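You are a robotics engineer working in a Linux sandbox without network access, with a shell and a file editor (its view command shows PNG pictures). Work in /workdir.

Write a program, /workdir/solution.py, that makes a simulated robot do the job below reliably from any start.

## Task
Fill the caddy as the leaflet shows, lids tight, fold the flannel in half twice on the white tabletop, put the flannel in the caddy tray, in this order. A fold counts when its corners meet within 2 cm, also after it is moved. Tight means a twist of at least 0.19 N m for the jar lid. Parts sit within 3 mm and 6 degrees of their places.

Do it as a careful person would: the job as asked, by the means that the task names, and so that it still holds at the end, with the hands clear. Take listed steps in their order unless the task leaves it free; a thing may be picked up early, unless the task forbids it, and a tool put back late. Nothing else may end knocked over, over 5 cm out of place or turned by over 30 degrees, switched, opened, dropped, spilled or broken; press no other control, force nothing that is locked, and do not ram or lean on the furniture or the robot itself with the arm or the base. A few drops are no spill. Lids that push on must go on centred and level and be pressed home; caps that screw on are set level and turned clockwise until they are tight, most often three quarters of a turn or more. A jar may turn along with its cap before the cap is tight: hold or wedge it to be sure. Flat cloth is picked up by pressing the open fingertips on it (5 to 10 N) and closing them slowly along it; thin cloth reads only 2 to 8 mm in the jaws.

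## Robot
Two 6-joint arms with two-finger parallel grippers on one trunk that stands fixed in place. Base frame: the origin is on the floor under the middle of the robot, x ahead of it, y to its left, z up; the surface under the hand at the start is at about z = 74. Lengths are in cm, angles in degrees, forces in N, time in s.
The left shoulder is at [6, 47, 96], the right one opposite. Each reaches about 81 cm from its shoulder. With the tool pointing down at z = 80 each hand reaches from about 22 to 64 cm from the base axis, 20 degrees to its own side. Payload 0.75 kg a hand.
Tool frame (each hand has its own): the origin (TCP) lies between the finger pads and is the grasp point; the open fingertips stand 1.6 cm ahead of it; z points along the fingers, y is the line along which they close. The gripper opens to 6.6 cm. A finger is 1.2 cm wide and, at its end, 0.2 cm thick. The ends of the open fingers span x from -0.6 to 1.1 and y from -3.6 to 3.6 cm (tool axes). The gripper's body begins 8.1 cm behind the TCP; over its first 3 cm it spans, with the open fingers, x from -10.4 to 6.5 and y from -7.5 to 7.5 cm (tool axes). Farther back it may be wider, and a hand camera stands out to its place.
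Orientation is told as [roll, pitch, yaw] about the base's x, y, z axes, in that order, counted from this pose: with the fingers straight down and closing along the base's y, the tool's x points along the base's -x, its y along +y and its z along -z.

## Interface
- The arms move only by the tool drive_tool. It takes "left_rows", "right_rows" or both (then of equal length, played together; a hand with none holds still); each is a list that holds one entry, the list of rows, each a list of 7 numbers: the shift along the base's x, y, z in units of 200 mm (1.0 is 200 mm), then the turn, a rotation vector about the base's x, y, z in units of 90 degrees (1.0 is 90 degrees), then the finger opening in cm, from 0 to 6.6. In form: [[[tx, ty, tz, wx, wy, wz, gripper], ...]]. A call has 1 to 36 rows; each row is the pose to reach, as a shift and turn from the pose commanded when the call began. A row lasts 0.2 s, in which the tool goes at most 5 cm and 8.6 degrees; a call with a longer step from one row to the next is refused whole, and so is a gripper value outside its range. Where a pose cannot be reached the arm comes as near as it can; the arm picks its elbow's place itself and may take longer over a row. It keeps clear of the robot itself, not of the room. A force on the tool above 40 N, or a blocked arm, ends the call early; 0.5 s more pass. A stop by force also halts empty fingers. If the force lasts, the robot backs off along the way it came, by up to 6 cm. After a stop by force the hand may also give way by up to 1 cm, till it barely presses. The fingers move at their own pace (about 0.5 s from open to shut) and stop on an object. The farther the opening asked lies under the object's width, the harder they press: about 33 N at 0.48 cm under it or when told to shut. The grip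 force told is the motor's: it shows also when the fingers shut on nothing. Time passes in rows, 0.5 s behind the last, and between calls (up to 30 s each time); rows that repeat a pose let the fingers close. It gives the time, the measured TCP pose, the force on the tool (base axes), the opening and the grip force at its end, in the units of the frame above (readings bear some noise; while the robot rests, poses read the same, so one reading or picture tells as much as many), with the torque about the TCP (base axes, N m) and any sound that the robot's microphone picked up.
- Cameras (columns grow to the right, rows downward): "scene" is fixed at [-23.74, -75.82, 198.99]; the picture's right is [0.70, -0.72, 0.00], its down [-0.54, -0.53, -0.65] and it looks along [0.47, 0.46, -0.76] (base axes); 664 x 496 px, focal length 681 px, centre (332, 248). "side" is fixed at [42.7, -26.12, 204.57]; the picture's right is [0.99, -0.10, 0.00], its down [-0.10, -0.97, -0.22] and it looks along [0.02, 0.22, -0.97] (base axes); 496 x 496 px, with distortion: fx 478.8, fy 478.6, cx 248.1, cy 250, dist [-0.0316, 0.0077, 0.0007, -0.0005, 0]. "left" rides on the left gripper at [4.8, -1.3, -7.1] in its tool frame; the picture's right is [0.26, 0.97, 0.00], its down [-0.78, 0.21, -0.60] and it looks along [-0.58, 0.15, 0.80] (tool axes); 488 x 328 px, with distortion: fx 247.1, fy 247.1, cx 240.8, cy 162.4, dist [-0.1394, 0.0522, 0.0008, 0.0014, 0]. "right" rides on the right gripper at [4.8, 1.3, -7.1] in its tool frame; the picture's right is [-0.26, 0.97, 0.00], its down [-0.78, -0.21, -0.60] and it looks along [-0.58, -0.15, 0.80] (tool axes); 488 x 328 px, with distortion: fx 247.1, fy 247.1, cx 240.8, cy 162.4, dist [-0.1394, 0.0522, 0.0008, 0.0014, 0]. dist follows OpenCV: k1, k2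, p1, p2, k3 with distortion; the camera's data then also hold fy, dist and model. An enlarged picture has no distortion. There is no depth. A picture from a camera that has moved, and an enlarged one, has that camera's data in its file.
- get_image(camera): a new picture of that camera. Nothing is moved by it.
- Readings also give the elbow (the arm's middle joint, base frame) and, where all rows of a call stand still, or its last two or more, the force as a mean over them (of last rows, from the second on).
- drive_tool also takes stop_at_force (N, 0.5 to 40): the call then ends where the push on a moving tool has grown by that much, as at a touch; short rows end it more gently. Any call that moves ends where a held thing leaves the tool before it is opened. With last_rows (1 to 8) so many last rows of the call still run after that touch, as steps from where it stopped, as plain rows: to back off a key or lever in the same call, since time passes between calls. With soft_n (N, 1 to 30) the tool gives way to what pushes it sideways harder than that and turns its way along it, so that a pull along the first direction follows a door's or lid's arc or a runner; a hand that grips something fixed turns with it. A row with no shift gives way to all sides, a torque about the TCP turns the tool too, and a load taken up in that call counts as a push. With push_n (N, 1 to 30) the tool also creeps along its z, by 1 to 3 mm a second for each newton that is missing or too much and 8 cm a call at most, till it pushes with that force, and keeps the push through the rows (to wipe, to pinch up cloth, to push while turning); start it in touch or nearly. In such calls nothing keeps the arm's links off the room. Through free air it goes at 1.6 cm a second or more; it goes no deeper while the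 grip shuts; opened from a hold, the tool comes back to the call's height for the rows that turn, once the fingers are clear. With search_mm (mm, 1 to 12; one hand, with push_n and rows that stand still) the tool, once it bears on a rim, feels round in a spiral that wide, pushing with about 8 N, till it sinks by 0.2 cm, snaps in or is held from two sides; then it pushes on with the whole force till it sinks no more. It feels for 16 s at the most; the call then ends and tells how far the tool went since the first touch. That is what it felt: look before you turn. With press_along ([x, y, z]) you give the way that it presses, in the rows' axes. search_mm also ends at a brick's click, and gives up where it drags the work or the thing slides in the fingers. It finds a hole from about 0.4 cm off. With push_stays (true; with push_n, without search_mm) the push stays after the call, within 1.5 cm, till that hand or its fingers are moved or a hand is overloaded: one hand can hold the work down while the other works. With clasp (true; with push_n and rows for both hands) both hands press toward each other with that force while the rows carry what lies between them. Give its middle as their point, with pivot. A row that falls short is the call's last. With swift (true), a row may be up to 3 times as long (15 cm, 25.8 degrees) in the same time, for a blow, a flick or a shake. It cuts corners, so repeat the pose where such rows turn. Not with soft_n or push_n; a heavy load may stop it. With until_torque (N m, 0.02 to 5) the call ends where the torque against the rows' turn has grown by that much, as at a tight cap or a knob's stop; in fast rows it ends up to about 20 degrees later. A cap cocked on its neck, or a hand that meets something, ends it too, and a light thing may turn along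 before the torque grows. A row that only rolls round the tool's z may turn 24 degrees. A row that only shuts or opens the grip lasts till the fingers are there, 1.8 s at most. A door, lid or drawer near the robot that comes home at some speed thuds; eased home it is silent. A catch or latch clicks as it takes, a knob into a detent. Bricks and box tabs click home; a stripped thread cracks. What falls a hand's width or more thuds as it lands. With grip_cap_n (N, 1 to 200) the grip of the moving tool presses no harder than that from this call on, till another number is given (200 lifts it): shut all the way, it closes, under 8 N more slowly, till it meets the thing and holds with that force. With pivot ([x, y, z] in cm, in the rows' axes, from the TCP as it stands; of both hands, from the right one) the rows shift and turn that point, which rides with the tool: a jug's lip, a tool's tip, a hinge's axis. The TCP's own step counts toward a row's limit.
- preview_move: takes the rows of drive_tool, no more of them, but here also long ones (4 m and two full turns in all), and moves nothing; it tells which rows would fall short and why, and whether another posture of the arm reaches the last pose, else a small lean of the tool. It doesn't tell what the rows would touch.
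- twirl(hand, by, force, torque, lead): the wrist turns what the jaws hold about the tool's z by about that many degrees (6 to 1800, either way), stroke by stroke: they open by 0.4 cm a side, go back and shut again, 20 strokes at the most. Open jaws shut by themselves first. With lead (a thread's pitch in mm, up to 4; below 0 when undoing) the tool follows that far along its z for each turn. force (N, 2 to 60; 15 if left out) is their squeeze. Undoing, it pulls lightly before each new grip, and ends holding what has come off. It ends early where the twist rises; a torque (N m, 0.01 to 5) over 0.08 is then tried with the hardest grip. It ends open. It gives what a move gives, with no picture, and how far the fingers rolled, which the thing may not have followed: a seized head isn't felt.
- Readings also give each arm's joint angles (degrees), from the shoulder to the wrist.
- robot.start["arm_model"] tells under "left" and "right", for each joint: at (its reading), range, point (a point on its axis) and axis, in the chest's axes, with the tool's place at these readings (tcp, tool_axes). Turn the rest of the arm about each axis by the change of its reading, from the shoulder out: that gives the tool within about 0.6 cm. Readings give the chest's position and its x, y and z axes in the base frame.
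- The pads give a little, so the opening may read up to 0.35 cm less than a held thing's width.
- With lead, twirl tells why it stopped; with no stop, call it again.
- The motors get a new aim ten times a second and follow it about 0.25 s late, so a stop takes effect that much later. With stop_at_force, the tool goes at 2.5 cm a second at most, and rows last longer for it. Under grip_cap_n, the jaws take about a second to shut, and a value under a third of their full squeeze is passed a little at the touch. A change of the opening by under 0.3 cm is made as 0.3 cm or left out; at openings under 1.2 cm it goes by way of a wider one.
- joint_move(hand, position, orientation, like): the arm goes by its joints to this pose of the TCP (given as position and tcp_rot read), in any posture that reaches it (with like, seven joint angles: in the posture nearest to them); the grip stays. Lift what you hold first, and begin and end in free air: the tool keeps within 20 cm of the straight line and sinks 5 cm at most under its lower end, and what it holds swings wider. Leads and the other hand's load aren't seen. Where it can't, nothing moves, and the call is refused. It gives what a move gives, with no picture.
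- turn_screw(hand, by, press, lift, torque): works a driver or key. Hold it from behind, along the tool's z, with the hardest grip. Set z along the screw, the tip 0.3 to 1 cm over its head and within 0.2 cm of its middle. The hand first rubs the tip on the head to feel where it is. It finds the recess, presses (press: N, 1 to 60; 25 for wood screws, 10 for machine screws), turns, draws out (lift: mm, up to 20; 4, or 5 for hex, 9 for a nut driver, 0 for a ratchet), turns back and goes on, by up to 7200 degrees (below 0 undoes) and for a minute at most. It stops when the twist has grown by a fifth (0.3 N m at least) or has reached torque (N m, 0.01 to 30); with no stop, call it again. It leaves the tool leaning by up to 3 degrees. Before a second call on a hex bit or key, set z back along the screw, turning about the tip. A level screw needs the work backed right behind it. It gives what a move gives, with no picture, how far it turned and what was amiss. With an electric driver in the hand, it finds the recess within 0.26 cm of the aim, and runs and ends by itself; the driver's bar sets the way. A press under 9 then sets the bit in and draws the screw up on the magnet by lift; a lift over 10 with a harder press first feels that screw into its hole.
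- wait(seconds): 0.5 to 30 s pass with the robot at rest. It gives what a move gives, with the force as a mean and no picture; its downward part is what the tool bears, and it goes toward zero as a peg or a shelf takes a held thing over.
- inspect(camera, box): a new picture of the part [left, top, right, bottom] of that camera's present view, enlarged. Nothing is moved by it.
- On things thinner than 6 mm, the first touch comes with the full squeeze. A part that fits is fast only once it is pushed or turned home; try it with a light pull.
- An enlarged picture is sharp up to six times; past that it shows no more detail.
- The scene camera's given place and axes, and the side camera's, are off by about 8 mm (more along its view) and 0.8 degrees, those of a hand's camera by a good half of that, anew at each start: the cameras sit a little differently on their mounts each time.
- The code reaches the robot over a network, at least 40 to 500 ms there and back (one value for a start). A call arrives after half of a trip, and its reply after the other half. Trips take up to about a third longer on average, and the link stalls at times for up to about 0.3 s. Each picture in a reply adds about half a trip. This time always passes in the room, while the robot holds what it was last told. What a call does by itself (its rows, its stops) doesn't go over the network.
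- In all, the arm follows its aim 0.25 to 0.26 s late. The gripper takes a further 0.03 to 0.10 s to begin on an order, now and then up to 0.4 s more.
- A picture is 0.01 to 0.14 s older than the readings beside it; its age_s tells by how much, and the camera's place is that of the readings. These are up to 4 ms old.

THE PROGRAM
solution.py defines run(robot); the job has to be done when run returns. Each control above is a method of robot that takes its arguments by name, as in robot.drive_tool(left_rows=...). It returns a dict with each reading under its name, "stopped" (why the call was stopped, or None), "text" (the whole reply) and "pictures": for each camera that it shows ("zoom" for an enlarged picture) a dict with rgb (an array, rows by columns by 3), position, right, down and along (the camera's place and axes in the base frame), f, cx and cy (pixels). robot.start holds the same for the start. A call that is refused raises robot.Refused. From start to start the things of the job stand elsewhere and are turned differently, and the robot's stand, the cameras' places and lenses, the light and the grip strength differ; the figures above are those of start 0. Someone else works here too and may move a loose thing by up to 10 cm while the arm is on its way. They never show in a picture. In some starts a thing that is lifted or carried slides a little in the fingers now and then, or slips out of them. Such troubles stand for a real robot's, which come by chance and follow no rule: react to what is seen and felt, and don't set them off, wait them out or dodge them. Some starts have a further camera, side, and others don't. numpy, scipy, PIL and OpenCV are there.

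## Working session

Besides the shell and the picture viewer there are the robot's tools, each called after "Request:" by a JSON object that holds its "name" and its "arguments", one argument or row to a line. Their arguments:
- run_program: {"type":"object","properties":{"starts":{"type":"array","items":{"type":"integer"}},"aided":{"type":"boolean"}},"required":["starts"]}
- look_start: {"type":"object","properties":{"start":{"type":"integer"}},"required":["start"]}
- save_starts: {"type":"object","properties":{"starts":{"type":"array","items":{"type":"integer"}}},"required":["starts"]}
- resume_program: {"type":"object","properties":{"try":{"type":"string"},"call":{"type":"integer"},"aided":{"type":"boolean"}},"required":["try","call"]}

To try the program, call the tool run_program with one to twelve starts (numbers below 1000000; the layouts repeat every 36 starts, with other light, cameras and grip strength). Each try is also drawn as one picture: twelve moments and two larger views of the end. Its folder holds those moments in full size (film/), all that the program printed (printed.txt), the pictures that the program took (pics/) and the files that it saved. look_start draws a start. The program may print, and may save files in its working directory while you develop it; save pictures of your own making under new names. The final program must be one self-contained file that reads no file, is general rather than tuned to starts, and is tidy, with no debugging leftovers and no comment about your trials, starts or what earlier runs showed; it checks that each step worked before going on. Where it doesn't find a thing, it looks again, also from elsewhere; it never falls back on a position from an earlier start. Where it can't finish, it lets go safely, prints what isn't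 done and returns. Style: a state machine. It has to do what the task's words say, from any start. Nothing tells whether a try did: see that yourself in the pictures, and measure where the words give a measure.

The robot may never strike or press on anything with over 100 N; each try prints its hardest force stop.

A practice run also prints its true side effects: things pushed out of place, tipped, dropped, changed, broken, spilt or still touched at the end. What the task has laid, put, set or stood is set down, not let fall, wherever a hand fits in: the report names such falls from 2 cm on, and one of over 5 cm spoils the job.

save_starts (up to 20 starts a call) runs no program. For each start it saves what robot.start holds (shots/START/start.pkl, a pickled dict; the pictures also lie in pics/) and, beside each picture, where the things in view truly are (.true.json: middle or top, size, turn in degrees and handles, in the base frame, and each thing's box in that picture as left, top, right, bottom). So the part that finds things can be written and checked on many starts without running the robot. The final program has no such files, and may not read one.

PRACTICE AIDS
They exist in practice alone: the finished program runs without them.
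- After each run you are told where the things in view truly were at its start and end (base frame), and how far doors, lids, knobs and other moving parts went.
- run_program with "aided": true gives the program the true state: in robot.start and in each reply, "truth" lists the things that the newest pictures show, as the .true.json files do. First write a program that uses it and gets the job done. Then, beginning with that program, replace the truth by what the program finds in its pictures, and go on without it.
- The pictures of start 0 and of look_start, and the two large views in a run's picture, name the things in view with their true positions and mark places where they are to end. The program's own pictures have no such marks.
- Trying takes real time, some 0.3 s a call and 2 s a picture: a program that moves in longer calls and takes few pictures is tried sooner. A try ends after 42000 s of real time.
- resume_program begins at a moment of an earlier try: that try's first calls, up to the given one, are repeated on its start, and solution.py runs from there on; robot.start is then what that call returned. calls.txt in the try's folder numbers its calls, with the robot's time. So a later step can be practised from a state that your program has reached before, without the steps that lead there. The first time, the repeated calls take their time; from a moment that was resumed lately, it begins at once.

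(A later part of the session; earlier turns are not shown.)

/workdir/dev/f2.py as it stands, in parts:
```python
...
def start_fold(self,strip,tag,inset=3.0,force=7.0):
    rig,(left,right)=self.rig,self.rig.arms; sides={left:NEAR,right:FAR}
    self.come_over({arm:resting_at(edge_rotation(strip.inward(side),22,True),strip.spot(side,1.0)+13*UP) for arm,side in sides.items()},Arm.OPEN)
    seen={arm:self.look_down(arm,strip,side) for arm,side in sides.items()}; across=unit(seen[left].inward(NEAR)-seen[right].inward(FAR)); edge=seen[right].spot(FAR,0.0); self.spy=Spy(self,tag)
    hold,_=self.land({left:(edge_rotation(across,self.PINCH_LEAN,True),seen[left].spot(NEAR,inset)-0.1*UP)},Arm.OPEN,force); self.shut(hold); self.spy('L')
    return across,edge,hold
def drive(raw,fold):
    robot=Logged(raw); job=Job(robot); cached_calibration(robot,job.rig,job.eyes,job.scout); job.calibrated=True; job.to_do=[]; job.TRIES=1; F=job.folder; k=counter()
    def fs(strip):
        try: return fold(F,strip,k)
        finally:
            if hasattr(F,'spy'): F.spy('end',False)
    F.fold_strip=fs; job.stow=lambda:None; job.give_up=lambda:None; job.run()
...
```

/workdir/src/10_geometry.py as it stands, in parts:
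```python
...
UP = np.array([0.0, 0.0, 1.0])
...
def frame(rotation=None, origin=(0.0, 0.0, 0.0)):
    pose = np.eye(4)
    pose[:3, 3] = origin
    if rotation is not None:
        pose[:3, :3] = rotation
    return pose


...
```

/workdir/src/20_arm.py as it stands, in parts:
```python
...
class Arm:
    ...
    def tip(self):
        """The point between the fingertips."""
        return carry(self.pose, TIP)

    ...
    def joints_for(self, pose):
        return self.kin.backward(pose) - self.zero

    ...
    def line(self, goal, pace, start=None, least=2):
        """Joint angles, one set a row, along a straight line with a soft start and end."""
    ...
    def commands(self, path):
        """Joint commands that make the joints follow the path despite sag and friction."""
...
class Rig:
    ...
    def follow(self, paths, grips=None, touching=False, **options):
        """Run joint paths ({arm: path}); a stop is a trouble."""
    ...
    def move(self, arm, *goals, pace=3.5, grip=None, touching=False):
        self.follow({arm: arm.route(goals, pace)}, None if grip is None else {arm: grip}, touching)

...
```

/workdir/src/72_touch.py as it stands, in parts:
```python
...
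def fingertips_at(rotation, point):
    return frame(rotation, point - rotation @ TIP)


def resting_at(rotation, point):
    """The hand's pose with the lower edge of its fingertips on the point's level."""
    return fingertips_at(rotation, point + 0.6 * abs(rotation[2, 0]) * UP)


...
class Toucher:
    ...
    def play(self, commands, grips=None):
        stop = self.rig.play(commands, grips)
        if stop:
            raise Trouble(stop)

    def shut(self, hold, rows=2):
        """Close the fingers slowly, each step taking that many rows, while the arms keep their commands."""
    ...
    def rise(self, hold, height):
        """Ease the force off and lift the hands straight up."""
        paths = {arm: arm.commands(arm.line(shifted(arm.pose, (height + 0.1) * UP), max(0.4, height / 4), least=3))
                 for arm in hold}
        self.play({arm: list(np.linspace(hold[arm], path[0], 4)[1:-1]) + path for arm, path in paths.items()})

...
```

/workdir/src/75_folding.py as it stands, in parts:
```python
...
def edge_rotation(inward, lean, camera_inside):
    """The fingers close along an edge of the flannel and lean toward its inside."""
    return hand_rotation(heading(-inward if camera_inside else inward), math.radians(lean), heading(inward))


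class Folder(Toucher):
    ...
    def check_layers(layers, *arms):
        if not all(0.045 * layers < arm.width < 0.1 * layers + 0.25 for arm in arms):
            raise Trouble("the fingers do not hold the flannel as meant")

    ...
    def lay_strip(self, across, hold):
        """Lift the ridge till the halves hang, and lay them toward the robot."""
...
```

```bash
cd /workdir && cat src/70_outline.py src/77_stowing.py src/90_job.py
```

```text
# ---------------------------------------------------------------- the flannel's outline

SHEET = 29.7
NEAR, RIGHT, FAR, LEFT = range(4)


class Outline:
    """The flannel seen from above: its near left, near right, far right and far left corner.

    Once it is folded, the side that counts as near is the one with the last fold.
    """

    def __init__(self, corners):
        self.corners = corners
        self.middle = at_height(corners.mean(0), TABLE_Z)
        self.forward = unit(corners[2] + corners[3] - corners[0] - corners[1])
        self.pose = frame(rot_z(heading(self.forward)), self.middle)
        self.sides = length(corners - np.roll(corners, -1, axis=0))
        self.depth, self.width = self.sides[[RIGHT, LEFT]].mean(), self.sides[[NEAR, FAR]].mean()

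    @staticmethod
    def placed(x, y, yaw, depth, width):
        corners = [(a * depth / 2, b * width / 2, 0.2) for a, b in ((-1, 1), (-1, -1), (1, -1), (1, 1))]
        return Outline(carry(table_pose(x, y, yaw), corners))

    @property
    def folds(self):
        return int(self.depth < 0.72 * SHEET) + int(self.width < 0.72 * SHEET)

    @property
    def border(self):
        return np.linspace(self.corners, np.roll(self.corners, -1, axis=0), 12).reshape(-1, 3)

    def inward(self, side):
        return np.cross(UP, unit(self.corners[(side + 1) % 4] - self.corners[side]))

    def spot(self, side, inset):
        """The point that far inward of a side's middle."""
        middle = (self.corners[side] + self.corners[(side + 1) % 4]) / 2
        return at_height(middle, TABLE_Z) + inset * self.inward(side)

    def lies_as(self, other, shift=1.5, turning=4.0):
        return length(self.middle - other.middle) < shift and angle_between(self.forward, other.forward) < turning


def cloth_border(view, z):
    """Points on the flannel's border, as far as the picture shows it, taken to lie at height z."""
    mask = ((view.material("purple") > 0.5) & (view.clear > 0)).astype(np.uint8)
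    mask = cv2.morphologyEx(mask, cv2.MORPH_OPEN, np.ones((3, 3), np.uint8))
    contours = cv2.findContours(mask, cv2.RETR_EXTERNAL, cv2.CHAIN_APPROX_NONE)[0]
    contours = [c[:, 0].astype(float) for c in contours if cv2.contourArea(c) > 0.002 * mask.size]
    if not contours:
        return np.zeros((0, 3))
    uv = np.vstack(contours)
    normals = np.vstack([unit(np.roll(c, -4, axis=0) - np.roll(c, 4, axis=0))[:, ::-1] * [-1, 1] for c in contours])
    offsets = np.arange(-5.0, 5.1, 0.5)
    line = uv[:, None] + offsets[:, None] * normals[:, None]
    tint = sample(view.image[..., 2] - view.image[..., 1], line)
    inside, outside = tint[:, :3].mean(1), tint[:, -3:].mean(1)
    share = np.clip((tint - outside[:, None]) / np.maximum(inside - outside, 1e-3)[:, None], 0, 1)
    uv = uv + (0.5 * share.sum(1) - 5.25)[:, None] * normals
    good = (sample(view.clear, line).min(1) > 0.99) & (inside - outside > 0.05)
    points = view.on_level(uv[good], z)
    return points[(length(points - view.eye) < 2.6 * (view.eye[2] - z)) & (points[:, 0] < 74.0)]


def box_around(points, forward):
    """The smallest rectangle around the points: near left, near right, far right and far left corner."""
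    box = cv2.boxPoints(cv2.minAreaRect(points[:, :2].astype(np.float32))).astype(float)
    box = np.column_stack([box, np.full(4, points[0, 2])])
    turns = [wrap(heading(corner - box.mean(0)) - heading(forward)) for corner in box]
    box = box[np.argsort(turns)]
    return min((np.roll(box, k, axis=0) for k in range(4)), key=lambda c: -unit(c[2] + c[3] - c[0] - c[1]) @ forward)


def fit_sides(corners, points, reaches=(2.0, 0.8, 0.4)):
    """Move each side of a quadrilateral onto the points near it.

    Returns the new corners and, for each side, the share of its length that is seen in place.
    """
    for reach in reaches:
        lines, seen = [], []
        for a, b in zip(corners, np.roll(corners, -1, axis=0)):
            out = np.cross(unit(b - a), UP)
            part, off = (points - a) @ (b - a) / length(b - a) ** 2, (points - a) @ out
            near = (np.abs(part - 0.5) < 0.47) & (np.abs(off) < reach)
            terms, ends = np.column_stack([1 - part, part])[near], np.zeros(2)
            for _ in range(4):
                weighted = terms.T / (1 + ((off[near] - terms @ ends) / (reach / 3)) ** 2)
                ends = np.linalg.solve(weighted @ terms + [[0.21, -0.2], [-0.2, 0.21]], weighted @ off[near])
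            lines.append(np.cross([*(a + ends[0] * out)[:2], 1.0], [*(b + ends[1] * out)[:2], 1.0]))
            seen.append(len(set((part[near] * 16).astype(int))) / 16)
        meets = np.cross(np.roll(lines, 1, axis=0), lines)
        corners = np.column_stack([meets[:, :2] / meets[:, 2:], corners[:, 2]])
    return corners, np.array(seen)
# ---------------------------------------------------------------- putting the flannel into the tray

class Stower(Folder):
    """Slips one finger under the packet's fold, and carries it hanging into the tray."""

    JAWS = 5.0
    DEPTH = 5.0

    def scoop_pose(self, packet, depth, height=0.0, width=JAWS + 0.3):
        """The hand lies low, its lower fingertip that deep under the packet's fold."""
        way = packet.inward(NEAR)
        rotation = hand_rotation(heading(way) + math.pi / 2, math.radians(58), heading(way))
        upper = rotation[:, 1] * np.sign(rotation[2, 1])
        return fingertips_at(rotation, packet.spot(NEAR, depth) + height * UP + width / 2 * upper)

    def packet_place(self):
        """Where the packet is to lie for the right hand to get under it."""
        options = [Outline.placed(x, y, yaw, HALF_SHEET, HALF_SHEET)
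                   for y in self.LINES + 2 for x, yaw in ((49, 5), (49, 15), (48, 25))]
        return self.first_fit(options, lambda packet: (
            {self.rig.right: [self.scoop_pose(packet, depth) for depth in (-2, self.DEPTH + 1)]}, packet.border),
            "take up the flannel")

    def slide_packet(self, packet, goal):
        self.drag(packet, goal, {self.rig.left: (-1, 0, -45, 12)}, Arm.OPEN)

    def scoop(self, packet):
        """Slide the lower finger along the table under the fold; returns how much of the packet lies beyond it."""
        rig, arm = self.rig, self.rig.right
        way = packet.inward(NEAR)
        self.scout.travel(arm, frame(hand_rotation(heading(way) + 0.9), packet.spot(NEAR, -6) - 4 * ASIDE + 22 * UP))
        rig.move(arm, self.scoop_pose(packet, -1.5, 8.0), self.scoop_pose(packet, -1.5, 1.2), grip=self.JAWS)
        rig.follow({arm: arm.line(self.scoop_pose(packet, -1.5, 0.6), 1.0, least=3)})
        rig.press(arm, self.scoop_pose(packet, -1.5, -0.1), 4.0, 0.3)
        level, depths = arm.lowest - TABLE_Z, np.linspace(-1.5, self.DEPTH, 16)
        commands = arm.commands([arm.joints_for(self.scoop_pose(packet, depth, level + 0.1 * max(depth - 1, 0)))
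                                 for depth in depths])
        self.play({arm: [arm.pressing(command, 2.0 * (depth < 1.5)) for command, depth in zip(commands, depths)]})
        widths = np.linspace(self.JAWS, 0, 9)[1:]
        commands = arm.commands([arm.joints_for(self.scoop_pose(packet, self.DEPTH, level + 2.5 - 0.42 * width, width))
                                 for width in widths])
        if rig.play({arm: commands + commands[-1:] * 2}, {arm: widths}):
            self.shut({arm: commands[-1]})
        dbg('SCOOP', level, arm.width)  #dbg
        self.check_layers(4, arm)
        return HALF_SHEET - self.DEPTH + 1.0

    def take_up(self, packet):
        """Lift the packet till it hangs; returns how far it hangs below the fingertips."""
        arm, way = self.rig.right, packet.inward(NEAR)
        self.scout.park(self.rig.left)
        hang = self.scoop(packet)
        tip, rotation = arm.tip, hand_rotation(heading(way) + math.pi / 2, math.radians(10), heading(way))
        options = [fingertips_at(rotation, at_height(tip, TABLE_Z + hang + 7) - 11 * way - aside * ASIDE)
                   for aside in range(6, 24, 3)]
        high = self.first_fit(options, lambda pose: ({arm: [pose]}, []), "lift the flannel")
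        self.rig.move(arm, shifted(arm.pose, 3 * UP - 1.5 * way), high, pace=1.5)
        self.check_layers(4, arm)
        return hang

    def tray_track(self, hang):
        """The way along which the packet is drawn into the tray, and the hand's poses."""
        arm, caddy = self.rig.right, self.eyes.caddy
        tray = carry(caddy, [*TRAY_MIDDLE, CADDY_FLOOR + 0.2])

        def track(option):
            way, quarter, lean, outward = option
            rotation = (turn(np.cross(toward(arm.bearing(tray)), UP) * math.radians(outward))
                        @ hand_rotation(heading(way) + quarter * math.pi / 2))
            knots = [(hang + 5, hang + 2.5, lean), (hang + 3, hang, lean), (hang - 2, hang - 3.5, lean), (3, 4, 10),
                     (1, 0.8, 10), (0, 0.8, 10)]
            return lay_track(rotation, tray + (hang - 7.6) * way, way, knots)

        def effort(option):
            roll = abs(arm.joints_for(track(option)[-1])[5] - arm.q[5])
            return option[2] / 10 + option[3] / 6 + roll / 3 + 2 * abs(option[0] @ caddy[:3, 1])

        options = itertools.product((caddy[:3, 0], -caddy[:3, 0], -caddy[:3, 1]), (1, -1), (10, 22), (0, 8, 16, 24))
        option = self.first_fit(sorted(options, key=effort), lambda option: (
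            {arm: track(option)[::-3] + [track(option)[0], shifted(track(option)[-1], 2.1 * option[0] + 0.6 * UP)]}, []),
            "lay the flannel into the tray", self.MARGINS[1:])
        dbg('TRAY', option[0] @ caddy[:3, :2], option[1:])  #dbg
        return option[0], track(option)

    def look_past_cloth(self):
        view = self.eyes.look("right")
        view.clear[cv2.dilate((view.material("purple") > 0.5).astype(np.uint8), np.ones((9, 9), np.uint8)) > 0] = 0
        return view

    def stow(self, packet):
        """Carry the packet into the tray, wherever the caddy now stands. Returns where it should lie."""
        arm = self.rig.right
        hang = self.take_up(packet)
        for _ in range(3):
            way, track = self.tray_track(hang)
            above = shifted(track[len(track) // 2], (Scout.TRAVEL_Z + hang - track[len(track) // 2][2, 3]) * UP)
            self.scout.travel(arm, above, above[2, 3], pace=2.5)
            self.check_layers(4, arm)
            fit = self.scout.caddy_view(self.look_past_cloth(), 4.0)
            if fit:
                self.eyes.caddy = table_pose(*table_values(fit.pose))
                way, track = self.tray_track(hang)
                self.rig.move(arm, shifted(track[0], (above[2, 3] - track[0][2, 3]) * UP), pace=2.5)
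                self.lay({arm: track}, way)
                x, y, _ = carry(self.eyes.caddy, [*TRAY_MIDDLE, 0.0])
                return Outline.placed(x, y, math.degrees(heading(-way)), HALF_SHEET, HALF_SHEET)
            self.scout.find_caddy(self.look_past_cloth)
        raise Trouble("the caddy is not where it was")
# ---------------------------------------------------------------- the job

class Job:
    """The state machine: each state does one step, checks it and returns the next state."""

    TRIES = 4

    def __init__(self, robot):
        self.robot = robot
        self.rig = Rig(robot)
        self.eyes = Eyes(self.rig)
        self.bench = Bench(self.eyes)
        self.scout = Scout(self.rig, self.eyes, self.bench)
        self.fitter = Fitter(self.rig, self.eyes, self.bench, self.scout)
        self.folder = Stower(self.rig, self.eyes, self.bench, self.scout)
        self.flannel = Outline.placed(47.0, 7.0, 0.0, SHEET, SHEET)
        self.folds = 0
        self.drags = 0
        self.calibrated = False
        self.to_do = list(PARTS)
        self.troubles = 0

    def run(self):
        state = self.choose
        while state:
            try:
                state = state()
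            except (Trouble, self.robot.Refused) as trouble:
                print(f"{state.__name__}: {trouble}")
                report_trouble(self, state, trouble)  #dbg
                self.troubles += 1
                state = self.recover if self.troubles < self.TRIES else self.give_up

    def choose(self):
        if not self.calibrated:
            return self.calibrate
        if not self.to_do:
            return self.view_flannel
        part = self.to_do[0]
        if part in self.bench.seated:
            return self.secure
        if part not in self.bench.loose:
            return self.survey
        in_reach = self.fitter.plan(self.rig.right, part, self.bench.loose[part]).score > 0.7
        return self.seat if in_reach else self.hand_over

    def calibrate(self):
        self.scout.calibrate()
        self.calibrated, self.troubles = True, 0
        return self.choose

    def survey(self):
        self.scout.survey([part for part in self.to_do if part not in self.bench.loose])
        return self.choose

    def hand_over(self):
        """The left hand stands the next part where the right one can take it."""
        arm, part = self.rig.left, self.to_do[0]
        self.scout.locate(arm, part)
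        spot, plan = self.fitter.staging(part)
        self.fitter.pick(arm, part, plan)
        self.fitter.set_down(arm, part, spot, plan)
        return self.seat

    def seat(self):
        arm, part = self.rig.right, self.to_do[0]
        self.scout.locate(arm, part)
        plan = self.fitter.plan(arm, part, self.bench.loose[part])
        if plan.score < -0.3:
            raise Trouble(f"the right hand cannot take the {part.name} to its seat")
        self.fitter.pick(arm, part, plan)
        self.fitter.insert(arm, part, plan)
        return self.secure

    def secure(self):
        """Tighten the part if it is a lid or cap, and see that it sits right."""
        part = self.to_do[0]
        if part is LID:
            self.fitter.tighten_lid()
        elif part is CAP:
            self.fitter.press_cap()
        else:
            self.scout.travel(self.rig.right, shifted(self.fitter.on_top, 2.5 * UP), self.fitter.on_top[2, 3] + 2.0)
        if not self.fitter.is_seated(part):
            raise Trouble(f"the {part.name} does not sit right")
        tell(self.robot, self.eyes, NAME[part])  #dbg
        self.to_do.pop(0)
        self.troubles = 0
        return self.choose

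    def view_flannel(self):
        """See how the flannel lies; that tells what is to be done with it next."""
        expected = self.flannel
        level = TABLE_Z + 0.1 + 0.1 * expected.folds + CADDY_FLOOR * self.in_tray(expected)
        self.flannel = self.folder.find(expected, level)
        if self.flannel.folds < expected.folds or self.in_tray(expected) > self.in_tray(self.flannel):
            raise Trouble("the flannel does not lie as it was laid")
        if self.flannel.folds > self.folds:
            self.troubles = self.drags = 0
        self.folds = self.flannel.folds
        if self.folds == 2 and self.in_tray(self.flannel):
            return self.finish
        return (self.fold_once, self.fold_twice, self.stow)[self.folds]

    def in_tray(self, outline):
        return bool(np.abs(carry(inverse(self.eyes.caddy), outline.corners)[:, :2] - TRAY_MIDDLE).max() < TRAY_HALF + 0.3)

    def in_place(self, goal, drag):
        """Whether the flannel lies at the goal; if not, it is dragged there and has to be viewed again."""
        if self.drags and self.flannel.lies_as(goal, 1.5 * self.drags, 4.0 * self.drags):
            return True
        if self.drags == self.TRIES:
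            raise Trouble("the flannel does not follow the fingers")
        self.drags += 1
        drag(self.flannel, goal)
        self.flannel = goal
        return False

    def fold_once(self):
        if self.in_place(self.folder.sheet_place(), self.folder.spread):
            self.flannel = self.folder.fold_sheet(self.flannel)
        return self.view_flannel

    def fold_twice(self):
        if self.in_place(self.folder.strip_place(), self.folder.turn_strip):
            self.flannel = self.folder.fold_strip(self.flannel)
        return self.view_flannel

    def stow(self):
        if self.in_place(self.folder.packet_place(), self.folder.slide_packet):
            self.flannel = self.folder.stow(self.flannel)
        return self.view_flannel

    def recover(self):
        """Empty the hands and lift them; what was being handled has to be looked for anew."""
        self.fitter.put_back() if self.to_do else self.folder.put_down()
        self.lift_hands()
        if self.to_do:
            self.bench.loose.pop(self.to_do[0], None)
        return self.choose

    def lift_hands(self):
        for arm in self.rig.arms:
            if arm.place[2] < Scout.TRAVEL_Z:
                self.rig.set_grip(arm, min(arm.width + 1.0, Arm.OPEN))
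                self.rig.move(arm, shifted(arm.pose, (Scout.TRAVEL_Z - arm.place[2]) * UP), pace=1.5)

    def give_up(self):
        for step in (self.fitter.put_back, self.lift_hands):
            try:
                step()
            except (Trouble, self.robot.Refused) as trouble:
                print(f"while letting go: {trouble}")
        print("not done: " + ", ".join(part.name for part in self.to_do))

    def finish(self):
        self.lift_hands()
        print("done")


def run(robot):
    Job(robot).run()
```

```bash
cd /workdir && cat src/20_arm.py; grep -n "def tent_bite" -A45 dev/cl18.py; cat dev/mk2.sh dev/cs.sh
```

```text
TIP = np.array([0.0, 0.0, 1.6])


class Arm:
    """One arm: where it truly is, and which commands take it to a pose.

    The joints read off by constant angles (zero) and the camera sits a little
    off its given place (mount); both are found by calibration. Each joint also
    rests beside its command, by its sag under gravity and by its friction.
    """

    OPEN = 6.6
    SAG = np.radians([0.0, 0.14, 0.11, 0.42, 0.40, 0.0])
    FRICTION = np.radians([0.14, 0.19, 0.10, 0.15, 0.18, 0.16])
    GIVE = np.radians([0.14, 0.14, 0.11, 0.42, 0.40, 0.40])
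    LOAD_FRICTION = np.radians([0.0, 0.08, 0.08, 0.0, 0.0, 0.0])

    def __init__(self, side, start):
        self.side = side
        self.kin = Kinematics(start["arm_model"][side], np.array(start["chest position"]))
        self.read(start)
        self.zero = np.zeros(6)
        self.given_mount = inverse(self.kin.forward(self.q)) @ given_pose(start["pictures"][side])
        self.mount = self.given_mount
        self.lag = self.slack(self.q)[0]
        self.grip = self.OPEN

    def read(self, reply):
        side = self.side
        turned = Rotation.from_euler("xyz", reply[side + "_tcp_rot"], degrees=True).as_matrix()
        self.q = self.kin.backward(frame(turned @ HAND_DOWN, reply[side + "_position"]))
        self.width = reply[side + "_grip_width"]
        self.force = np.array(reply.get(side + "_mean force") or reply[side + "_contact_force"])
        self.moment = np.array(reply[side + "_moment"])

    @property
    def pose(self):
        return self.pose_at(self.q)

    @property
    def place(self):
        return self.pose[:3, 3]

    @property
    def tip(self):
        """The point between the fingertips."""
        return carry(self.pose, TIP)

    @property
    def lowest(self):
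        """The height of the fingertips' lowest corner."""
        corners = [TIP + (x, side * (self.width / 2 + 0.1), 0) for x in (-0.6, 0.6) for side in (-1, 1)]
        return carry(self.pose, corners)[:, 2].min()

    def pose_at(self, q):
        return self.kin.forward(q + self.zero)

    def joints_for(self, pose):
        return self.kin.backward(pose) - self.zero

    def reaches(self, pose, elbow=32.0, twist=80.0):
        """Whether the pose is in reach, clear of joint limits and of a stretched elbow."""
        q = self.joints_for(pose)
        margin = np.radians([5, 3, 3, 175 - twist, 4, 6])
        return bool(np.all(q > self.kin.low + margin) and np.all(q < self.kin.high - margin)
                    and math.radians(elbow) < q[2] < math.radians(152) and q[4] > 0.25)

    def bearing(self, point):
        return heading(point - self.kin.shoulder)

    def slack(self, q):
        """Middle and half width of the band in which a command moves no joint."""
        pose, axes, pivots = self.kin.chain(q)
        weights = ((7.8, (pivots[1] + pivots[2]) / 2, 2), (7.8, (pivots[2] + pivots[3]) / 2, 3),
                   (8.8, pivots[4] + 9.0 * pose[:3, 2] - 1.5 * pose[:3, 0], 6))
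        load = np.zeros(6)
        for weight, point, joints in weights:
            load[:joints] += (axes * np.cross((point - pivots) / 100, -weight * UP)).sum(1)[:joints]
        return -self.SAG * load, self.FRICTION + self.LOAD_FRICTION * np.abs(load)

    def line(self, goal, pace, start=None, least=2):
        """Joint angles, one set a row, along a straight line with a soft start and end."""
        q0 = self.q if start is None else start
        q1, begin = self.joints_for(goal), self.pose_at(q0)
        shift = goal[:3, 3] - begin[:3, 3]
        tip = swing(begin[:3, 2], goal[:3, 2])
        turning = math.degrees(length(tip) + abs(q1[5] - q0[5]) / 2)
        count = max(least, math.ceil(1.3 * max(length(shift) / pace, turning / min(7.0, 3 * pace))))
        steps = np.minimum(np.minimum(np.arange(1, count + 1), np.arange(count, 0, -1)),
                           max(1.0, count / 4))
        path = []
        for part in np.cumsum(steps) / steps.sum():
            pose = frame(turn(tip * part) @ begin[:3, :3], begin[:3, 3] + shift * part)
            path.append(np.append(self.joints_for(pose)[:5], q0[5] + (q1[5] - q0[5]) * part))
        return path

    def route(self, goals, pace):
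        path = []
        for goal in goals:
            path += self.line(goal, pace, path[-1] if path else None)
        return path

    def commands(self, path):
        """Joint commands that make the joints follow the path despite sag and friction."""
        middle, half = self.slack(self.q)
        side = np.clip((self.lag - middle) / half, -1, 1)
        result, before = [], self.q
        for q in path:
            side = np.clip(side + (q - before) / math.radians(0.04), -1, 1)
            middle, half = self.slack(q)
            result.append(q + middle + half * side)
            before = q
        return result

    def pressing(self, command, force):
        """The command, moved on so far that the fingertips bear down with that force."""
        return command + self.GIVE * self.kin.torques(command, -force * UP, carry(self.kin.forward(command), TIP))

    def relax(self, gain):
        """In free air the lag lies within the slack: draw the estimate toward it."""
        middle, half = self.slack(self.q)
        self.lag += gain * (np.clip(self.lag, middle - half, middle + half) - self.lag)


class Rig:
    """Both arms, and the calls that move them."""

    def __init__(self, robot):
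        self.robot = robot
        self.left = Arm("left", robot.start)
        self.right = Arm("right", robot.start)
        self.arms = (self.left, self.right)

    def other(self, arm):
        return self.right if arm is self.left else self.left

    def call(self, name, **arguments):
        aims = [arm.q + arm.lag for arm in self.arms]
        reply = getattr(self.robot, name)(**arguments)
        for arm, aim in zip(self.arms, aims):
            arm.read(reply)
            arm.lag = aim - arm.q
        return reply

    def play(self, commands, grips=None, **options):
        """Send joint commands ({arm: one a row}); returns why the arms stopped early, or None."""
        arms = list(commands)
        count = max(len(commands[arm]) for arm in arms)
        tracks = {}
        for arm in arms:
            grip = np.atleast_1d((grips or {}).get(arm, arm.grip))
            tracks[arm] = np.array([np.append(commands[arm][min(k, len(commands[arm]) - 1)],
                                              grip[min(k, len(grip) - 1)]) for k in range(count)])
        tracks = self.subdivide(tracks)
        while len(tracks[arms[0]]):
            rows = {arm: self.rows(arm, tracks[arm][:36]) for arm in arms}
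            count = min(len(some) for some in rows.values())
            reply = self.call("drive_tool", **{arm.side + "_rows": [rows[arm][:count]] for arm in arms},
                              **options)
            for arm in arms:
                arm.grip = float(tracks[arm][count - 1, 6])
                arm.lag = tracks[arm][count - 1, :6] - arm.q
                tracks[arm] = tracks[arm][count:]
            if reply["stopped"]:
                for arm in arms:
                    arm.lag = np.zeros(6)
                return reply["stopped"]
            if "out of reach" in reply["text"]:
                for arm in arms:
                    arm.lag = arm.slack(arm.q)[0]
                return "a hand is out of reach"
        return None

    @staticmethod
    def subdivide(tracks):
        """Put in rows wherever a step would be longer than the robot takes."""
        last = {arm: np.append(arm.q + arm.lag, tracks[arm][0, 6]) for arm in tracks}
        result = {arm: [] for arm in tracks}
        for rows in zip(*tracks.values()):
            need = 1
            for arm, row in zip(tracks, rows):
                step = inverse(arm.kin.forward(last[arm])) @ arm.kin.forward(row)
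                need = max(need, math.ceil(length(step[:3, 3]) / 4.6),
                           math.ceil(math.degrees(length(turn_of(step[:3, :3]))) / 8.0))
            for arm, row in zip(tracks, rows):
                result[arm] += list(np.linspace(last[arm], row, need + 1)[1:])
                last[arm] = row
        return {arm: np.array(rows) for arm, rows in result.items()}

    @staticmethod
    def rows(arm, track):
        """The track's first rows, as far as they stay within a half turn."""
        base, rows = arm.kin.forward(arm.q + arm.lag), []
        for row in track:
            pose = arm.kin.forward(row)
            turned = np.degrees(turn_of(pose[:3, :3] @ base[:3, :3].T))
            if length(turned) > 170:
                break
            rows.append([float(v) for v in (*(pose[:3, 3] - base[:3, 3]) / 20, *turned / 90,
                                            np.clip(row[6], 0, Arm.OPEN))])
        return rows

    def follow(self, paths, grips=None, touching=False, **options):
        """Run joint paths ({arm: path}); a stop is a trouble."""
        stop = self.play({arm: arm.commands(path) for arm, path in paths.items()}, grips, **options)
        if stop:
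            raise Trouble(stop)
        if not touching:
            for arm in paths:
                arm.relax(0.6)

    def move(self, arm, *goals, pace=3.5, grip=None, touching=False):
        self.follow({arm: arm.route(goals, pace)}, None if grip is None else {arm: grip}, touching)

    def move_all(self, goals, pace=3.5, grip=None):
        """Move the hands at once, each to its goal ({arm: pose})."""
        self.follow({arm: arm.line(goal, pace) for arm, goal in goals.items()},
                    None if grip is None else dict.fromkeys(goals, grip))

    def settle(self, arm, goal, tip=0.0, within=0.05, tries=6):
        """Correct the hand until the point that far ahead of the TCP is on its goal."""
        for attempt in range(tries + 1):
            miss = carry(goal, tip * UP) - carry(arm.pose, tip * UP)
            if (length(miss[:2]) < within and abs(miss[2]) < 3 * within) or attempt == tries:
                return length(miss[:2])
            self.follow({arm: arm.line(goal, 1.0, least=3)})

    def press(self, arm, goal, force, pace=0.6):
        """Move to the goal and bear down there; returns how far the hand stays above it."""
        commands = arm.commands(arm.line(goal, pace, least=3))
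        forces = np.linspace(0, force, 2 + math.ceil(force / 4))[1:]
        stop = self.play({arm: commands + [arm.pressing(commands[-1], f) for f in forces]})
        if stop:
            raise Trouble(stop)
        return arm.place[2] - goal[2, 3]

    def set_grip(self, arm, width, rows=2, **options):
        widths = np.linspace(arm.grip, width, rows + 1)[1:] if rows > 2 else width
        return self.play({arm: [arm.q + arm.lag] * rows}, {arm: widths}, **options)
29:def tent_bite(robot,rig,eyes,C,lift,tilt,reach,zt,slope,ll=25,lr=38,w=6.6,F=7,sl=3.0):
30-    L,A=rig.left,rig.right; spec,fw,T=aim2(robot,rig,eyes,C,w,sl,2.8,22,0); lf=np.cross(UP,fw); log=['lift %s tilt %d reach %.1f zt %.1f off %.2f'%(lift,tilt,reach,zt,(T[2]+T[3]-T[0]-T[1])@fw/2)]
31-    def rot(k,l,f=fw): s=np.cross(UP,f)*(1 if k is L else -1); return hand_rotation(heading(s),rad(l),heading(-s))
32-    def note(i):
33-        save('s%d'%i,eyes.look('right')); D=tc(robot,eyes)-T
34-        log.append('\n  w%.2f/%.2f tip %.1f %.1f u%s y%s'%(L.width,A.width,*[(tip(k)-T.mean(0))@fw for k in spec],(D@fw)[[2,1,0,3]].round(1),(D@lf)[[2,1,0,3]].round(1)))
35-    both(rig,{A:tip_pose(rot(A,lr),spec[A][1]+6*UP-5*lf)}); hold,a=land(rig,{L:(rot(L,ll),spec[L][1])},w,F,73.9); shut2(rig,hold,{L:0}); p=at_height(tip(L),74); E=p-11.5*lf+((spec[A][1]-p)@fw)*fw
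36-    rise(rig,hold,.5); both(rig,{L:tip_at(rot(L,ll-tilt),p-lift[0]*lf+lift[1]*UP)},.8); goal=tip_at(rot(A,lr),E+reach*lf+zt*UP); note(0); save('g0',eyes.look('scene',E+6*lf+3*UP,11))
37-    both(rig,{A:shifted(goal,-4*goal[:3,2])},1.5); rig.follow({A:A.line(goal,.7)}); rig.follow({A:A.line(goal,1,least=3)}); shut2(rig,{A:A.q+A.lag},{A:0},1); note(1)
38-    d=tip(A)-tip(L); s=rad(slope); along=-d@lf*math.cos(s)-d[2]*math.sin(s); up=-d@lf*math.sin(s)+d[2]*math.cos(s); mid=at_height((tip(A)+tip(L))/2,74); hang=12
39-    ls={L:min(ll-tilt+slope,36),A:max(lr-slope,11)}; both(rig,{k:tip_at(rot(k,ls[k]),mid+s*along/2*lf+(hang+3.5+z)*UP) for k,s,z in ((L,1,0),(A,-1,up))},1.2)
40-    D=truec(robot,eyes); log.append('\n  hang z%s y%s along %.1f up %.1f'%((D-D[1])[[2,0,3],2].round(1),(D-D[1])[[2,0,3],1].round(1),along,up)); save('g1',eyes.look('scene',(tip(L)+tip(A))/2-5*UP,11))
41-    paths=lay_two(rig,{k:rot(k,ls[k],X) for k in ls},{L:73.9,A:73.9+max(up,0)*.5},(30,1.0),-X,along/2+.05,hang,lam=20,kind='arc',h=.5); let_go(rig,paths,-X); away(rig)
42-    c=np.array([42,-6.5,74]); expect([c]*4,[c,c-14.8*X,c+14.8*(Y-X),c+14.8*Y]); G=truec(robot,eyes); save('t4',eyes.look('scene',c+7*(Y-X),12)); dbg('FOLD2',*log,'END',rel(G,-X)); return G
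#!/bin/bash
cd /workdir; rm -f cache/count; cat src/*.py dev/harness.py dev/calib0.py dev/show.py "$@" > solution.py; python3 -m py_compile solution.py && echo ok
#!/bin/bash
# cloth summary of a run
cd /workdir; for d in runs/$1_*; do echo "== ${d#runs/}"; grep -E "${2:-SEEN|PINCH|BITE|SCOOP|TROUBLE|CRASH|Error}" $d/debug.txt | sed 's/  */ /g; s/\[ /[/g' | cut -c1-${3:-150}; tail -1 $d/printed.txt; done
```

```bash
cd /workdir
cat > dev/exp65.py <<'E'
def zipper(self,strip,k):
    rig,(L,R)=self.rig,self.rig.arms; cap=(1.0,2.0,4.0)[k%3]; tilt,d0=((41,3.4),(32,4.2))[k//3%2]; end=9.0; H=.7
    across,edge,hold=start_fold(self,strip,'cap%.1f t%d'%(cap,tilt),3.0,7); foot=edge+((L.tip-edge)@across)*across
    self.rise(hold,0.2); rig.move(L,fingertips_at(edge_rotation(across,tilt,True),L.tip+0.3*UP),pace=1.0)
    def at(d): return resting_at(edge_rotation(-across,np.interp(d,(d0,end),(40,28)),True),foot+d*across+H*UP)
    rig.move(R,at(d0)@frame(None,-5*UP),pace=2.0,grip=5.0); rig.move(R,at(d0),pace=.7); rig.follow({R:R.line(at(d0),1.0,least=3)}); self.shut({R:R.q+R.lag},1)
    rig.play({R:[R.q+R.lag]*4},grip_cap_n=cap); self.spy('b'); p=L.tip
    ds=np.linspace(d0,end,24)[1:]; stop=rig.play({R:R.commands([R.joints_for(at(d)) for d in ds])}); self.spy('s'); self.spy.log.append('%s Lmoved %s apart %.1f f %s'%(stop,(L.tip-p).round(1),(R.tip-L.tip)@across,R.force.round(0)))
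    rig.play({R:[R.q+R.lag]*4},grip_cap_n=200)
    self.check_layers(4,L,R); self.PINCH_LEAN,self.SLOPE,self.HIGHER,self.BITES=min(tilt,36),0,R.tip[2]-L.tip[2],((9,28),)
    return self.lay_strip(across,{L:L.q+L.lag})
def main(raw): drive(raw,zipper)
E
dev/mk2.sh dev/f2.py dev/exp65.py; cat dev/row.sh
```

```text
ok
#!/bin/bash
# usage: row.sh RUN height cols names...
cd /workdir; r=$1; h=$2; c=$3; shift 3; python3 - <<P
import glob,cv2,numpy as np,os
ims=[]
for d in sorted(glob.glob('runs/${r}_*')):
    for n in "$*".split():
        im=cv2.imread(f"{d}/{n}.jpg") if os.path.exists(f"{d}/{n}.jpg") else None; H=$h; W=H*4//3
        im=np.zeros((H,W,3),np.uint8) if im is None else cv2.resize(im,(W,H),interpolation=cv2.INTER_AREA)
        cv2.putText(im,d.split("start")[1]+' '+n,(3,14),0,.5,(0,200,255),1); ims.append(im)
while len(ims)%$c: ims.append(ims[0]*0)
cv2.imwrite('view/m.png',np.vstack([np.hstack(ims[i:i+$c]) for i in range(0,len(ims),$c)]))
P
```

Request:
{"name": "run_program", "arguments": {
  "starts": [33,105,141,177,213,249],
  "aided": true
}}

```text
start 33: the program ran to its end; ended at 195 s after 94 calls; force stops 0; side effects: none; picture: runs/085_start33/film.png
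truly, at the start (base frame, cm): caddy middle [46.9, -31.0, 75.5], turned 70.0 degrees; soaking jar middle [32.6, 28.0, 76.8], turned -9.0 degrees; ring sieve middle [32.9, 40.0, 76.3], turned 20.0 degrees; silver wash bottle middle [48.6, 54.4, 78.5], turned 135.0 degrees; eye loupe middle [44.2, 34.2, 76.2], turned -122.0 degrees; ring brush middle [26.3, 32.2, 78.5], turned -59.0 degrees; jar lid middle [54.0, 41.6, 74.7], turned 42.0 degrees; bottle cap middle [50.0, 23.3, 75.0], turned -127.0 degrees; flannel middle [47.0, 6.3, 74.2], its own corners [[30.8, 19.1, 74.1], [33.7, -9.3, 74.3], [63.2, -6.6, 74.1], [60.5, 21.9, 74.1]], 97% lying open; white tabletop top [56.2, 7.5, 74.0], turned -90.0 degrees; caddy tray top [42.6, -29.5, 74.8], turned 70.0 degrees
truly, at the end (base frame, cm): caddy middle [46.9, -31.0, 75.5], turned 70.0 degrees; soaking jar middle [32.6, 28.0, 76.8], turned -9.0 degrees; ring sieve middle [32.9, 40.0, 76.3], turned 20.0 degrees; silver wash bottle middle [48.6, 54.4, 78.5], turned 135.0 degrees; eye loupe middle [44.2, 34.2, 76.2], turned -122.0 degrees; ring brush middle [26.3, 32.2, 78.5], turned -59.0 degrees; jar lid middle [54.0, 41.6, 74.7], turned 42.0 degrees; bottle cap middle [50.0, 23.3, 75.0], turned -127.0 degrees; flannel middle [35.0, 0.9, 74.4], its own corners [[42.8, -5.4, 74.4], [42.5, -5.5, 74.2], [41.8, -6.0, 74.1], [42.8, -5.8, 74.5]], 26% lying open; white tabletop top [56.2, 7.5, 74.0], turned -90.0 degrees; caddy tray top [42.6, -29.5, 74.8], turned 70.0 degrees

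start 105: the program ran to its end; ended at 197 s after 95 calls; force stops 0; side effects: none; picture: runs/085_start105/film.png
truly, at the start (base frame, cm): caddy middle [46.9, -31.1, 75.5], turned 70.0 degrees; soaking jar middle [32.6, 27.9, 76.8], turned -9.0 degrees; ring sieve middle [32.9, 40.0, 76.3], turned 20.0 degrees; silver wash bottle middle [48.6, 54.3, 78.5], turned 135.0 degrees; eye loupe middle [44.2, 34.2, 76.2], turned -122.0 degrees; ring brush middle [26.3, 32.2, 78.5], turned -59.0 degrees; jar lid middle [54.0, 41.6, 74.7], turned 42.0 degrees; bottle cap middle [50.0, 23.3, 75.0], turned -127.0 degrees; flannel middle [47.0, 6.3, 74.2], its own corners [[30.8, 19.1, 74.1], [33.6, -9.3, 74.3], [63.2, -6.6, 74.1], [60.5, 21.9, 74.1]], 97% lying open; white tabletop top [56.2, 7.5, 74.0], turned -90.0 degrees; caddy tray top [42.6, -29.5, 74.8], turned 70.0 degrees
truly, at the end (base frame, cm): caddy middle [46.9, -31.1, 75.5], turned 70.0 degrees; soaking jar middle [32.6, 27.9, 76.8], turned -9.0 degrees; ring sieve middle [32.9, 40.0, 76.3], turned 20.0 degrees; silver wash bottle middle [48.6, 54.3, 78.5], turned 135.0 degrees; eye loupe middle [44.2, 34.2, 76.2], turned -122.0 degrees; ring brush middle [26.3, 32.2, 78.5], turned -59.0 degrees; jar lid middle [54.0, 41.6, 74.7], turned 42.0 degrees; bottle cap middle [50.0, 23.3, 75.0], turned -127.0 degrees; flannel middle [33.2, -2.3, 74.4], its own corners [[40.1, -10.0, 74.4], [39.5, -9.8, 74.2], [38.5, -10.4, 74.1], [39.9, -10.2, 74.5]], 27% lying open; white tabletop top [56.2, 7.5, 74.0], turned -90.0 degrees; caddy tray top [42.6, -29.5, 74.8], turned 70.0 degrees

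start 141: the program ran to its end; ended at 232 s after 98 calls; force stops 0; side effects: none; picture: runs/085_start141/film.png
truly, at the start (base frame, cm): caddy middle [46.9, -31.1, 75.5], turned 70.0 degrees; soaking jar middle [32.6, 27.9, 76.8], turned -9.0 degrees; ring sieve middle [32.9, 40.0, 76.3], turned 20.0 degrees; silver wash bottle middle [48.6, 54.3, 78.5], turned 135.0 degrees; eye loupe middle [44.2, 34.2, 76.2], turned -122.0 degrees; ring brush middle [26.3, 32.2, 78.5], turned -59.0 degrees; jar lid middle [54.0, 41.6, 74.7], turned 42.0 degrees; bottle cap middle [50.0, 23.3, 75.0], turned -127.0 degrees; flannel middle [47.0, 6.3, 74.2], its own corners [[30.8, 19.1, 74.1], [33.6, -9.3, 74.3], [63.2, -6.6, 74.1], [60.5, 21.9, 74.1]], 97% lying open; white tabletop top [56.2, 7.5, 74.0], turned -90.0 degrees; caddy tray top [42.6, -29.5, 74.8], turned 70.0 degrees
truly, at the end (base frame, cm): caddy middle [46.9, -31.1, 75.5], turned 70.0 degrees; soaking jar middle [32.6, 27.9, 76.8], turned -9.0 degrees; ring sieve middle [32.9, 40.0, 76.3], turned 20.0 degrees; silver wash bottle middle [48.6, 54.3, 78.5], turned 135.0 degrees; eye loupe middle [44.2, 34.2, 76.2], turned -122.0 degrees; ring brush middle [26.3, 32.2, 78.5], turned -59.0 degrees; jar lid middle [54.0, 41.6, 74.7], turned 42.0 degrees; bottle cap middle [50.0, 23.3, 75.0], turned -127.0 degrees; flannel middle [34.8, 1.3, 74.4], its own corners [[42.7, -5.2, 74.2], [42.6, -4.7, 74.1], [40.6, -6.5, 74.1], [41.5, -6.5, 74.3]], 27% lying open; white tabletop top [56.2, 7.5, 74.0], turned -90.0 degrees; caddy tray top [42.6, -29.5, 74.8], turned 70.0 degrees

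start 177: the program ran to its end; ended at 219 s after 114 calls; force stops 0; side effects: none; picture: runs/085_start177/film.png
truly, at the start (base frame, cm): caddy middle [46.9, -31.1, 75.5], turned 70.0 degrees; soaking jar middle [32.6, 27.9, 76.8], turned -9.0 degrees; ring sieve middle [32.9, 40.0, 76.3], turned 20.0 degrees; silver wash bottle middle [48.6, 54.3, 78.5], turned 135.0 degrees; eye loupe middle [44.2, 34.2, 76.2], turned -122.0 degrees; ring brush middle [26.3, 32.2, 78.5], turned -59.0 degrees; jar lid middle [54.0, 41.6, 74.7], turned 42.0 degrees; bottle cap middle [50.0, 23.3, 75.0], turned -127.0 degrees; flannel middle [47.0, 6.3, 74.2], its own corners [[30.8, 19.1, 74.1], [33.6, -9.3, 74.3], [63.2, -6.6, 74.1], [60.5, 21.9, 74.1]], 97% lying open; white tabletop top [56.2, 7.5, 74.0], turned -90.0 degrees; caddy tray top [42.6, -29.5, 74.8], turned 70.0 degrees
truly, at the end (base frame, cm): caddy middle [46.9, -31.1, 75.5], turned 70.0 degrees; soaking jar middle [32.6, 27.9, 76.8], turned -9.0 degrees; ring sieve middle [32.9, 40.0, 76.3], turned 20.0 degrees; silver wash bottle middle [48.6, 54.3, 78.5], turned 135.0 degrees; eye loupe middle [44.2, 34.2, 76.2], turned -122.0 degrees; ring brush middle [26.3, 32.2, 78.5], turned -59.0 degrees; jar lid middle [54.0, 41.6, 74.7], turned 42.0 degrees; bottle cap middle [50.0, 23.3, 75.0], turned -127.0 degrees; flannel middle [34.7, 1.2, 74.4], its own corners [[43.0, -4.8, 74.2], [42.8, -4.5, 74.1], [41.4, -5.5, 74.1], [42.5, -5.6, 74.4]], 26% lying open; white tabletop top [56.2, 7.5, 74.0], turned -90.0 degrees; caddy tray top [42.6, -29.5, 74.8], turned 70.0 degrees

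start 213: the program ran to its end; ended at 231 s after 112 calls; force stops 0; side effects: none; picture: runs/085_start213/film.png
truly, at the start (base frame, cm): caddy middle [46.9, -31.0, 75.5], turned 70.0 degrees; soaking jar middle [32.6, 28.0, 76.8], turned -9.0 degrees; ring sieve middle [32.9, 40.0, 76.3], turned 20.0 degrees; silver wash bottle middle [48.6, 54.4, 78.5], turned 135.0 degrees; eye loupe middle [44.2, 34.2, 76.2], turned -122.0 degrees; ring brush middle [26.3, 32.2, 78.5], turned -59.0 degrees; jar lid middle [54.0, 41.6, 74.7], turned 42.0 degrees; bottle cap middle [50.0, 23.3, 75.0], turned -127.0 degrees; flannel middle [47.0, 6.3, 74.2], its own corners [[30.8, 19.1, 74.1], [33.7, -9.3, 74.3], [63.2, -6.6, 74.1], [60.5, 21.9, 74.1]], 97% lying open; white tabletop top [56.2, 7.5, 74.0], turned -90.0 degrees; caddy tray top [42.6, -29.5, 74.8], turned 70.0 degrees
truly, at the end (base frame, cm): caddy middle [46.9, -31.0, 75.5], turned 70.0 degrees; soaking jar middle [32.6, 28.0, 76.8], turned -9.0 degrees; ring sieve middle [32.9, 40.0, 76.3], turned 20.0 degrees; silver wash bottle middle [48.6, 54.4, 78.5], turned 135.0 degrees; eye loupe middle [44.2, 34.2, 76.2], turned -122.0 degrees; ring brush middle [26.3, 32.2, 78.5], turned -59.0 degrees; jar lid middle [54.0, 41.6, 74.7], turned 42.0 degrees; bottle cap middle [50.0, 23.3, 75.0], turned -127.0 degrees; flannel middle [34.5, 0.0, 74.4], its own corners [[42.0, -6.6, 74.2], [42.0, -6.2, 74.1], [40.0, -8.0, 74.1], [40.8, -8.4, 74.2]], 28% lying open; white tabletop top [56.2, 7.5, 74.0], turned -90.0 degrees; caddy tray top [42.6, -29.5, 74.8], turned 70.0 degrees

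start 249: the program ran to its end; ended at 224 s after 116 calls; force stops 0; side effects: none; picture: runs/085_start249/film.png
truly, at the start (base frame, cm): caddy middle [46.9, -31.0, 75.5], turned 70.0 degrees; soaking jar middle [32.6, 28.0, 76.8], turned -9.0 degrees; ring sieve middle [32.9, 40.0, 76.3], turned 20.0 degrees; silver wash bottle middle [48.6, 54.4, 78.5], turned 135.0 degrees; eye loupe middle [44.2, 34.2, 76.2], turned -122.0 degrees; ring brush middle [26.3, 32.2, 78.5], turned -59.0 degrees; jar lid middle [54.0, 41.6, 74.7], turned 42.0 degrees; bottle cap middle [50.0, 23.3, 75.0], turned -127.0 degrees; flannel middle [47.0, 6.3, 74.2], its own corners [[30.8, 19.1, 74.1], [33.7, -9.3, 74.3], [63.2, -6.6, 74.1], [60.5, 21.9, 74.1]], 97% lying open; white tabletop top [56.2, 7.5, 74.0], turned -90.0 degrees; caddy tray top [42.6, -29.5, 74.8], turned 70.0 degrees
truly, at the end (base frame, cm): caddy middle [46.9, -31.0, 75.5], turned 70.0 degrees; soaking jar middle [32.6, 28.0, 76.8], turned -9.0 degrees; ring sieve middle [32.9, 40.0, 76.3], turned 20.0 degrees; silver wash bottle middle [48.6, 54.4, 78.5], turned 135.0 degrees; eye loupe middle [44.2, 34.2, 76.2], turned -122.0 degrees; ring brush middle [26.3, 32.2, 78.5], turned -59.0 degrees; jar lid middle [54.0, 41.6, 74.7], turned 42.0 degrees; bottle cap middle [50.0, 23.3, 75.0], turned -127.0 degrees; flannel middle [35.9, 1.5, 74.4], its own corners [[42.7, -5.1, 74.4], [45.7, -3.9, 74.1], [43.2, -4.8, 74.1], [41.6, -6.3, 74.4]], 29% lying open; white tabletop top [56.2, 7.5, 74.0], turned -90.0 degrees; caddy tray top [42.6, -29.5, 74.8], turned 70.0 degrees
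```

```bash
cd /workdir && dev/cs.sh 085 'F2|TROUBLE|CRASH' 460; dev/row.sh 085 200 4 b1 b2 b3 b4
```

```text
== 085_start105
F2 cap1.0 t32 d 0.25 | L 0.39/6.61 u[0.8 0.9 -0.6 -0.7] at 0.2 | b 0.39/0.39 u[3.7 3.8 -3.2 -3.1] | s 0.39/0.39 u[4.9 5.0 -4.6 -4.4] | None Lmoved [-0.7 -0.7 0.2] apart 6.4 f [6.0 11.0 -5.] | hang 0.39/0.28 z[0.7 -0.3 0.0 -0.5] y[-0.5 -0.1 0.2 0.5] | END 1.68 x[-1.0 0.0 0.4 0.6] y[-0.3 0.3 -0.1 0.1]
== 085_start141
F2 cap1.0 t41 d 0.15 | L 0.40/6.56 u[0.9 0.9 -0.3 -0.3] at 0.4 | b 0.40/0.44 u[2.0 1.8 -2.3 -1.9] | s 0.37/0.40 u[2.4 2.3 -3.2 -2.9] | None Lmoved [-0.4 -0.4 0.0 ] apart 8.2 f [7.0 9.0 -6.] | hang 0.37/0.31 z[0.7 -0.7 0.8 -0.8] y[-0.8 0.9 -0.8 0.7] | END 2.69 x[-1.2 0.8 -0.4 0.9] y[-0.8 1.0 -0.8 0.5]
== 085_start177
F2 cap2.0 t32 d 0.20 | L 0.36/6.55 u[0.8 0.9 -0.4 -0.5] at 0.2 | b 0.36/0.44 u[2.3 2.2 -1.7 -1.6] | s 0.36/0.38 u[2.5 2.4 -2.6 -2.5] | None Lmoved [-0.5 -0.5 0.1] apart 7.6 f [7.0 12.0 -7.] | hang 0.36/0.29 z[0.5 -0.5 0.6 -0.5] y[-0.1 0.4 -0.4 0.2] | END 1.75 x[-1.0 0.4 0.1 0.6] y[-0.4 0.6 -0.5 0.3]
== 085_start213
F2 cap4.0 t41 d 0.40 | L 0.36/6.60 u[1.1 1.5 -0.2 -0.3] at 0.4 | b 0.36/0.50 u[1.9 2.0 -1.8 -1.7] | s 0.36/0.38 u[2.1 2.1 -3.3 -3.2] | None Lmoved [-0.8 -0.8 0.1] apart 7.3 f [3.0 8.0 -7.] | hang 0.36/0.29 z[0.6 -0.7 0.9 -0.8] y[-0.8 1.0 -0.9 0.9] | END 2.69 x[-1.2 0.8 -0.4 0.8] y[-0.7 1.1 -1.1 0.7]
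== 085_start249
F2 cap2.0 t41 d 0.25 | L 0.78/6.60 u[0.2 0.1 -0.6 -0.7] at 0.3 | b 0.33/0.42 u[0.8 0.2 -2.0 -1.5] | s 0.33/0.34 u[0.6 0.0 -3.0 -2.6] | None Lmoved [-0.4 -0.3 -0.0 ] apart 8.1 f [6.0 8.0 -7.] | hang 0.33/0.23 z[-0.6 -2.3 2.1 0.9] y[0.3 0.7 -1.0 -0.0 ] | END 4.76 x[-0.1 2.4 -1.7 -0.6] y[0.2 1.1 -1.3 -0.1]
== 085_start33
F2 cap4.0 t32 d 0.10 | L 0.34/6.57 u[0.7 0.9 -0.5 -0.6] at 0.1 | b 0.34/0.50 u[1.8 1.9 -1.7 -1.7] | s 0.34/0.48 u[1.6 1.7 -2.9 -3.0 ] | None Lmoved [-0.8 -0.8 0.1] apart 7.1 f [7.0 12.0 -7.] | hang 0.34/0.35 z[0.2 -0.1 0.2 -0.3] y[-0.2 0.1 -0.3 0.4] | END 1.20 x[-0.7 0.0 0.3 0.3] y[-0.3 0.2 -0.1 0.3]
```

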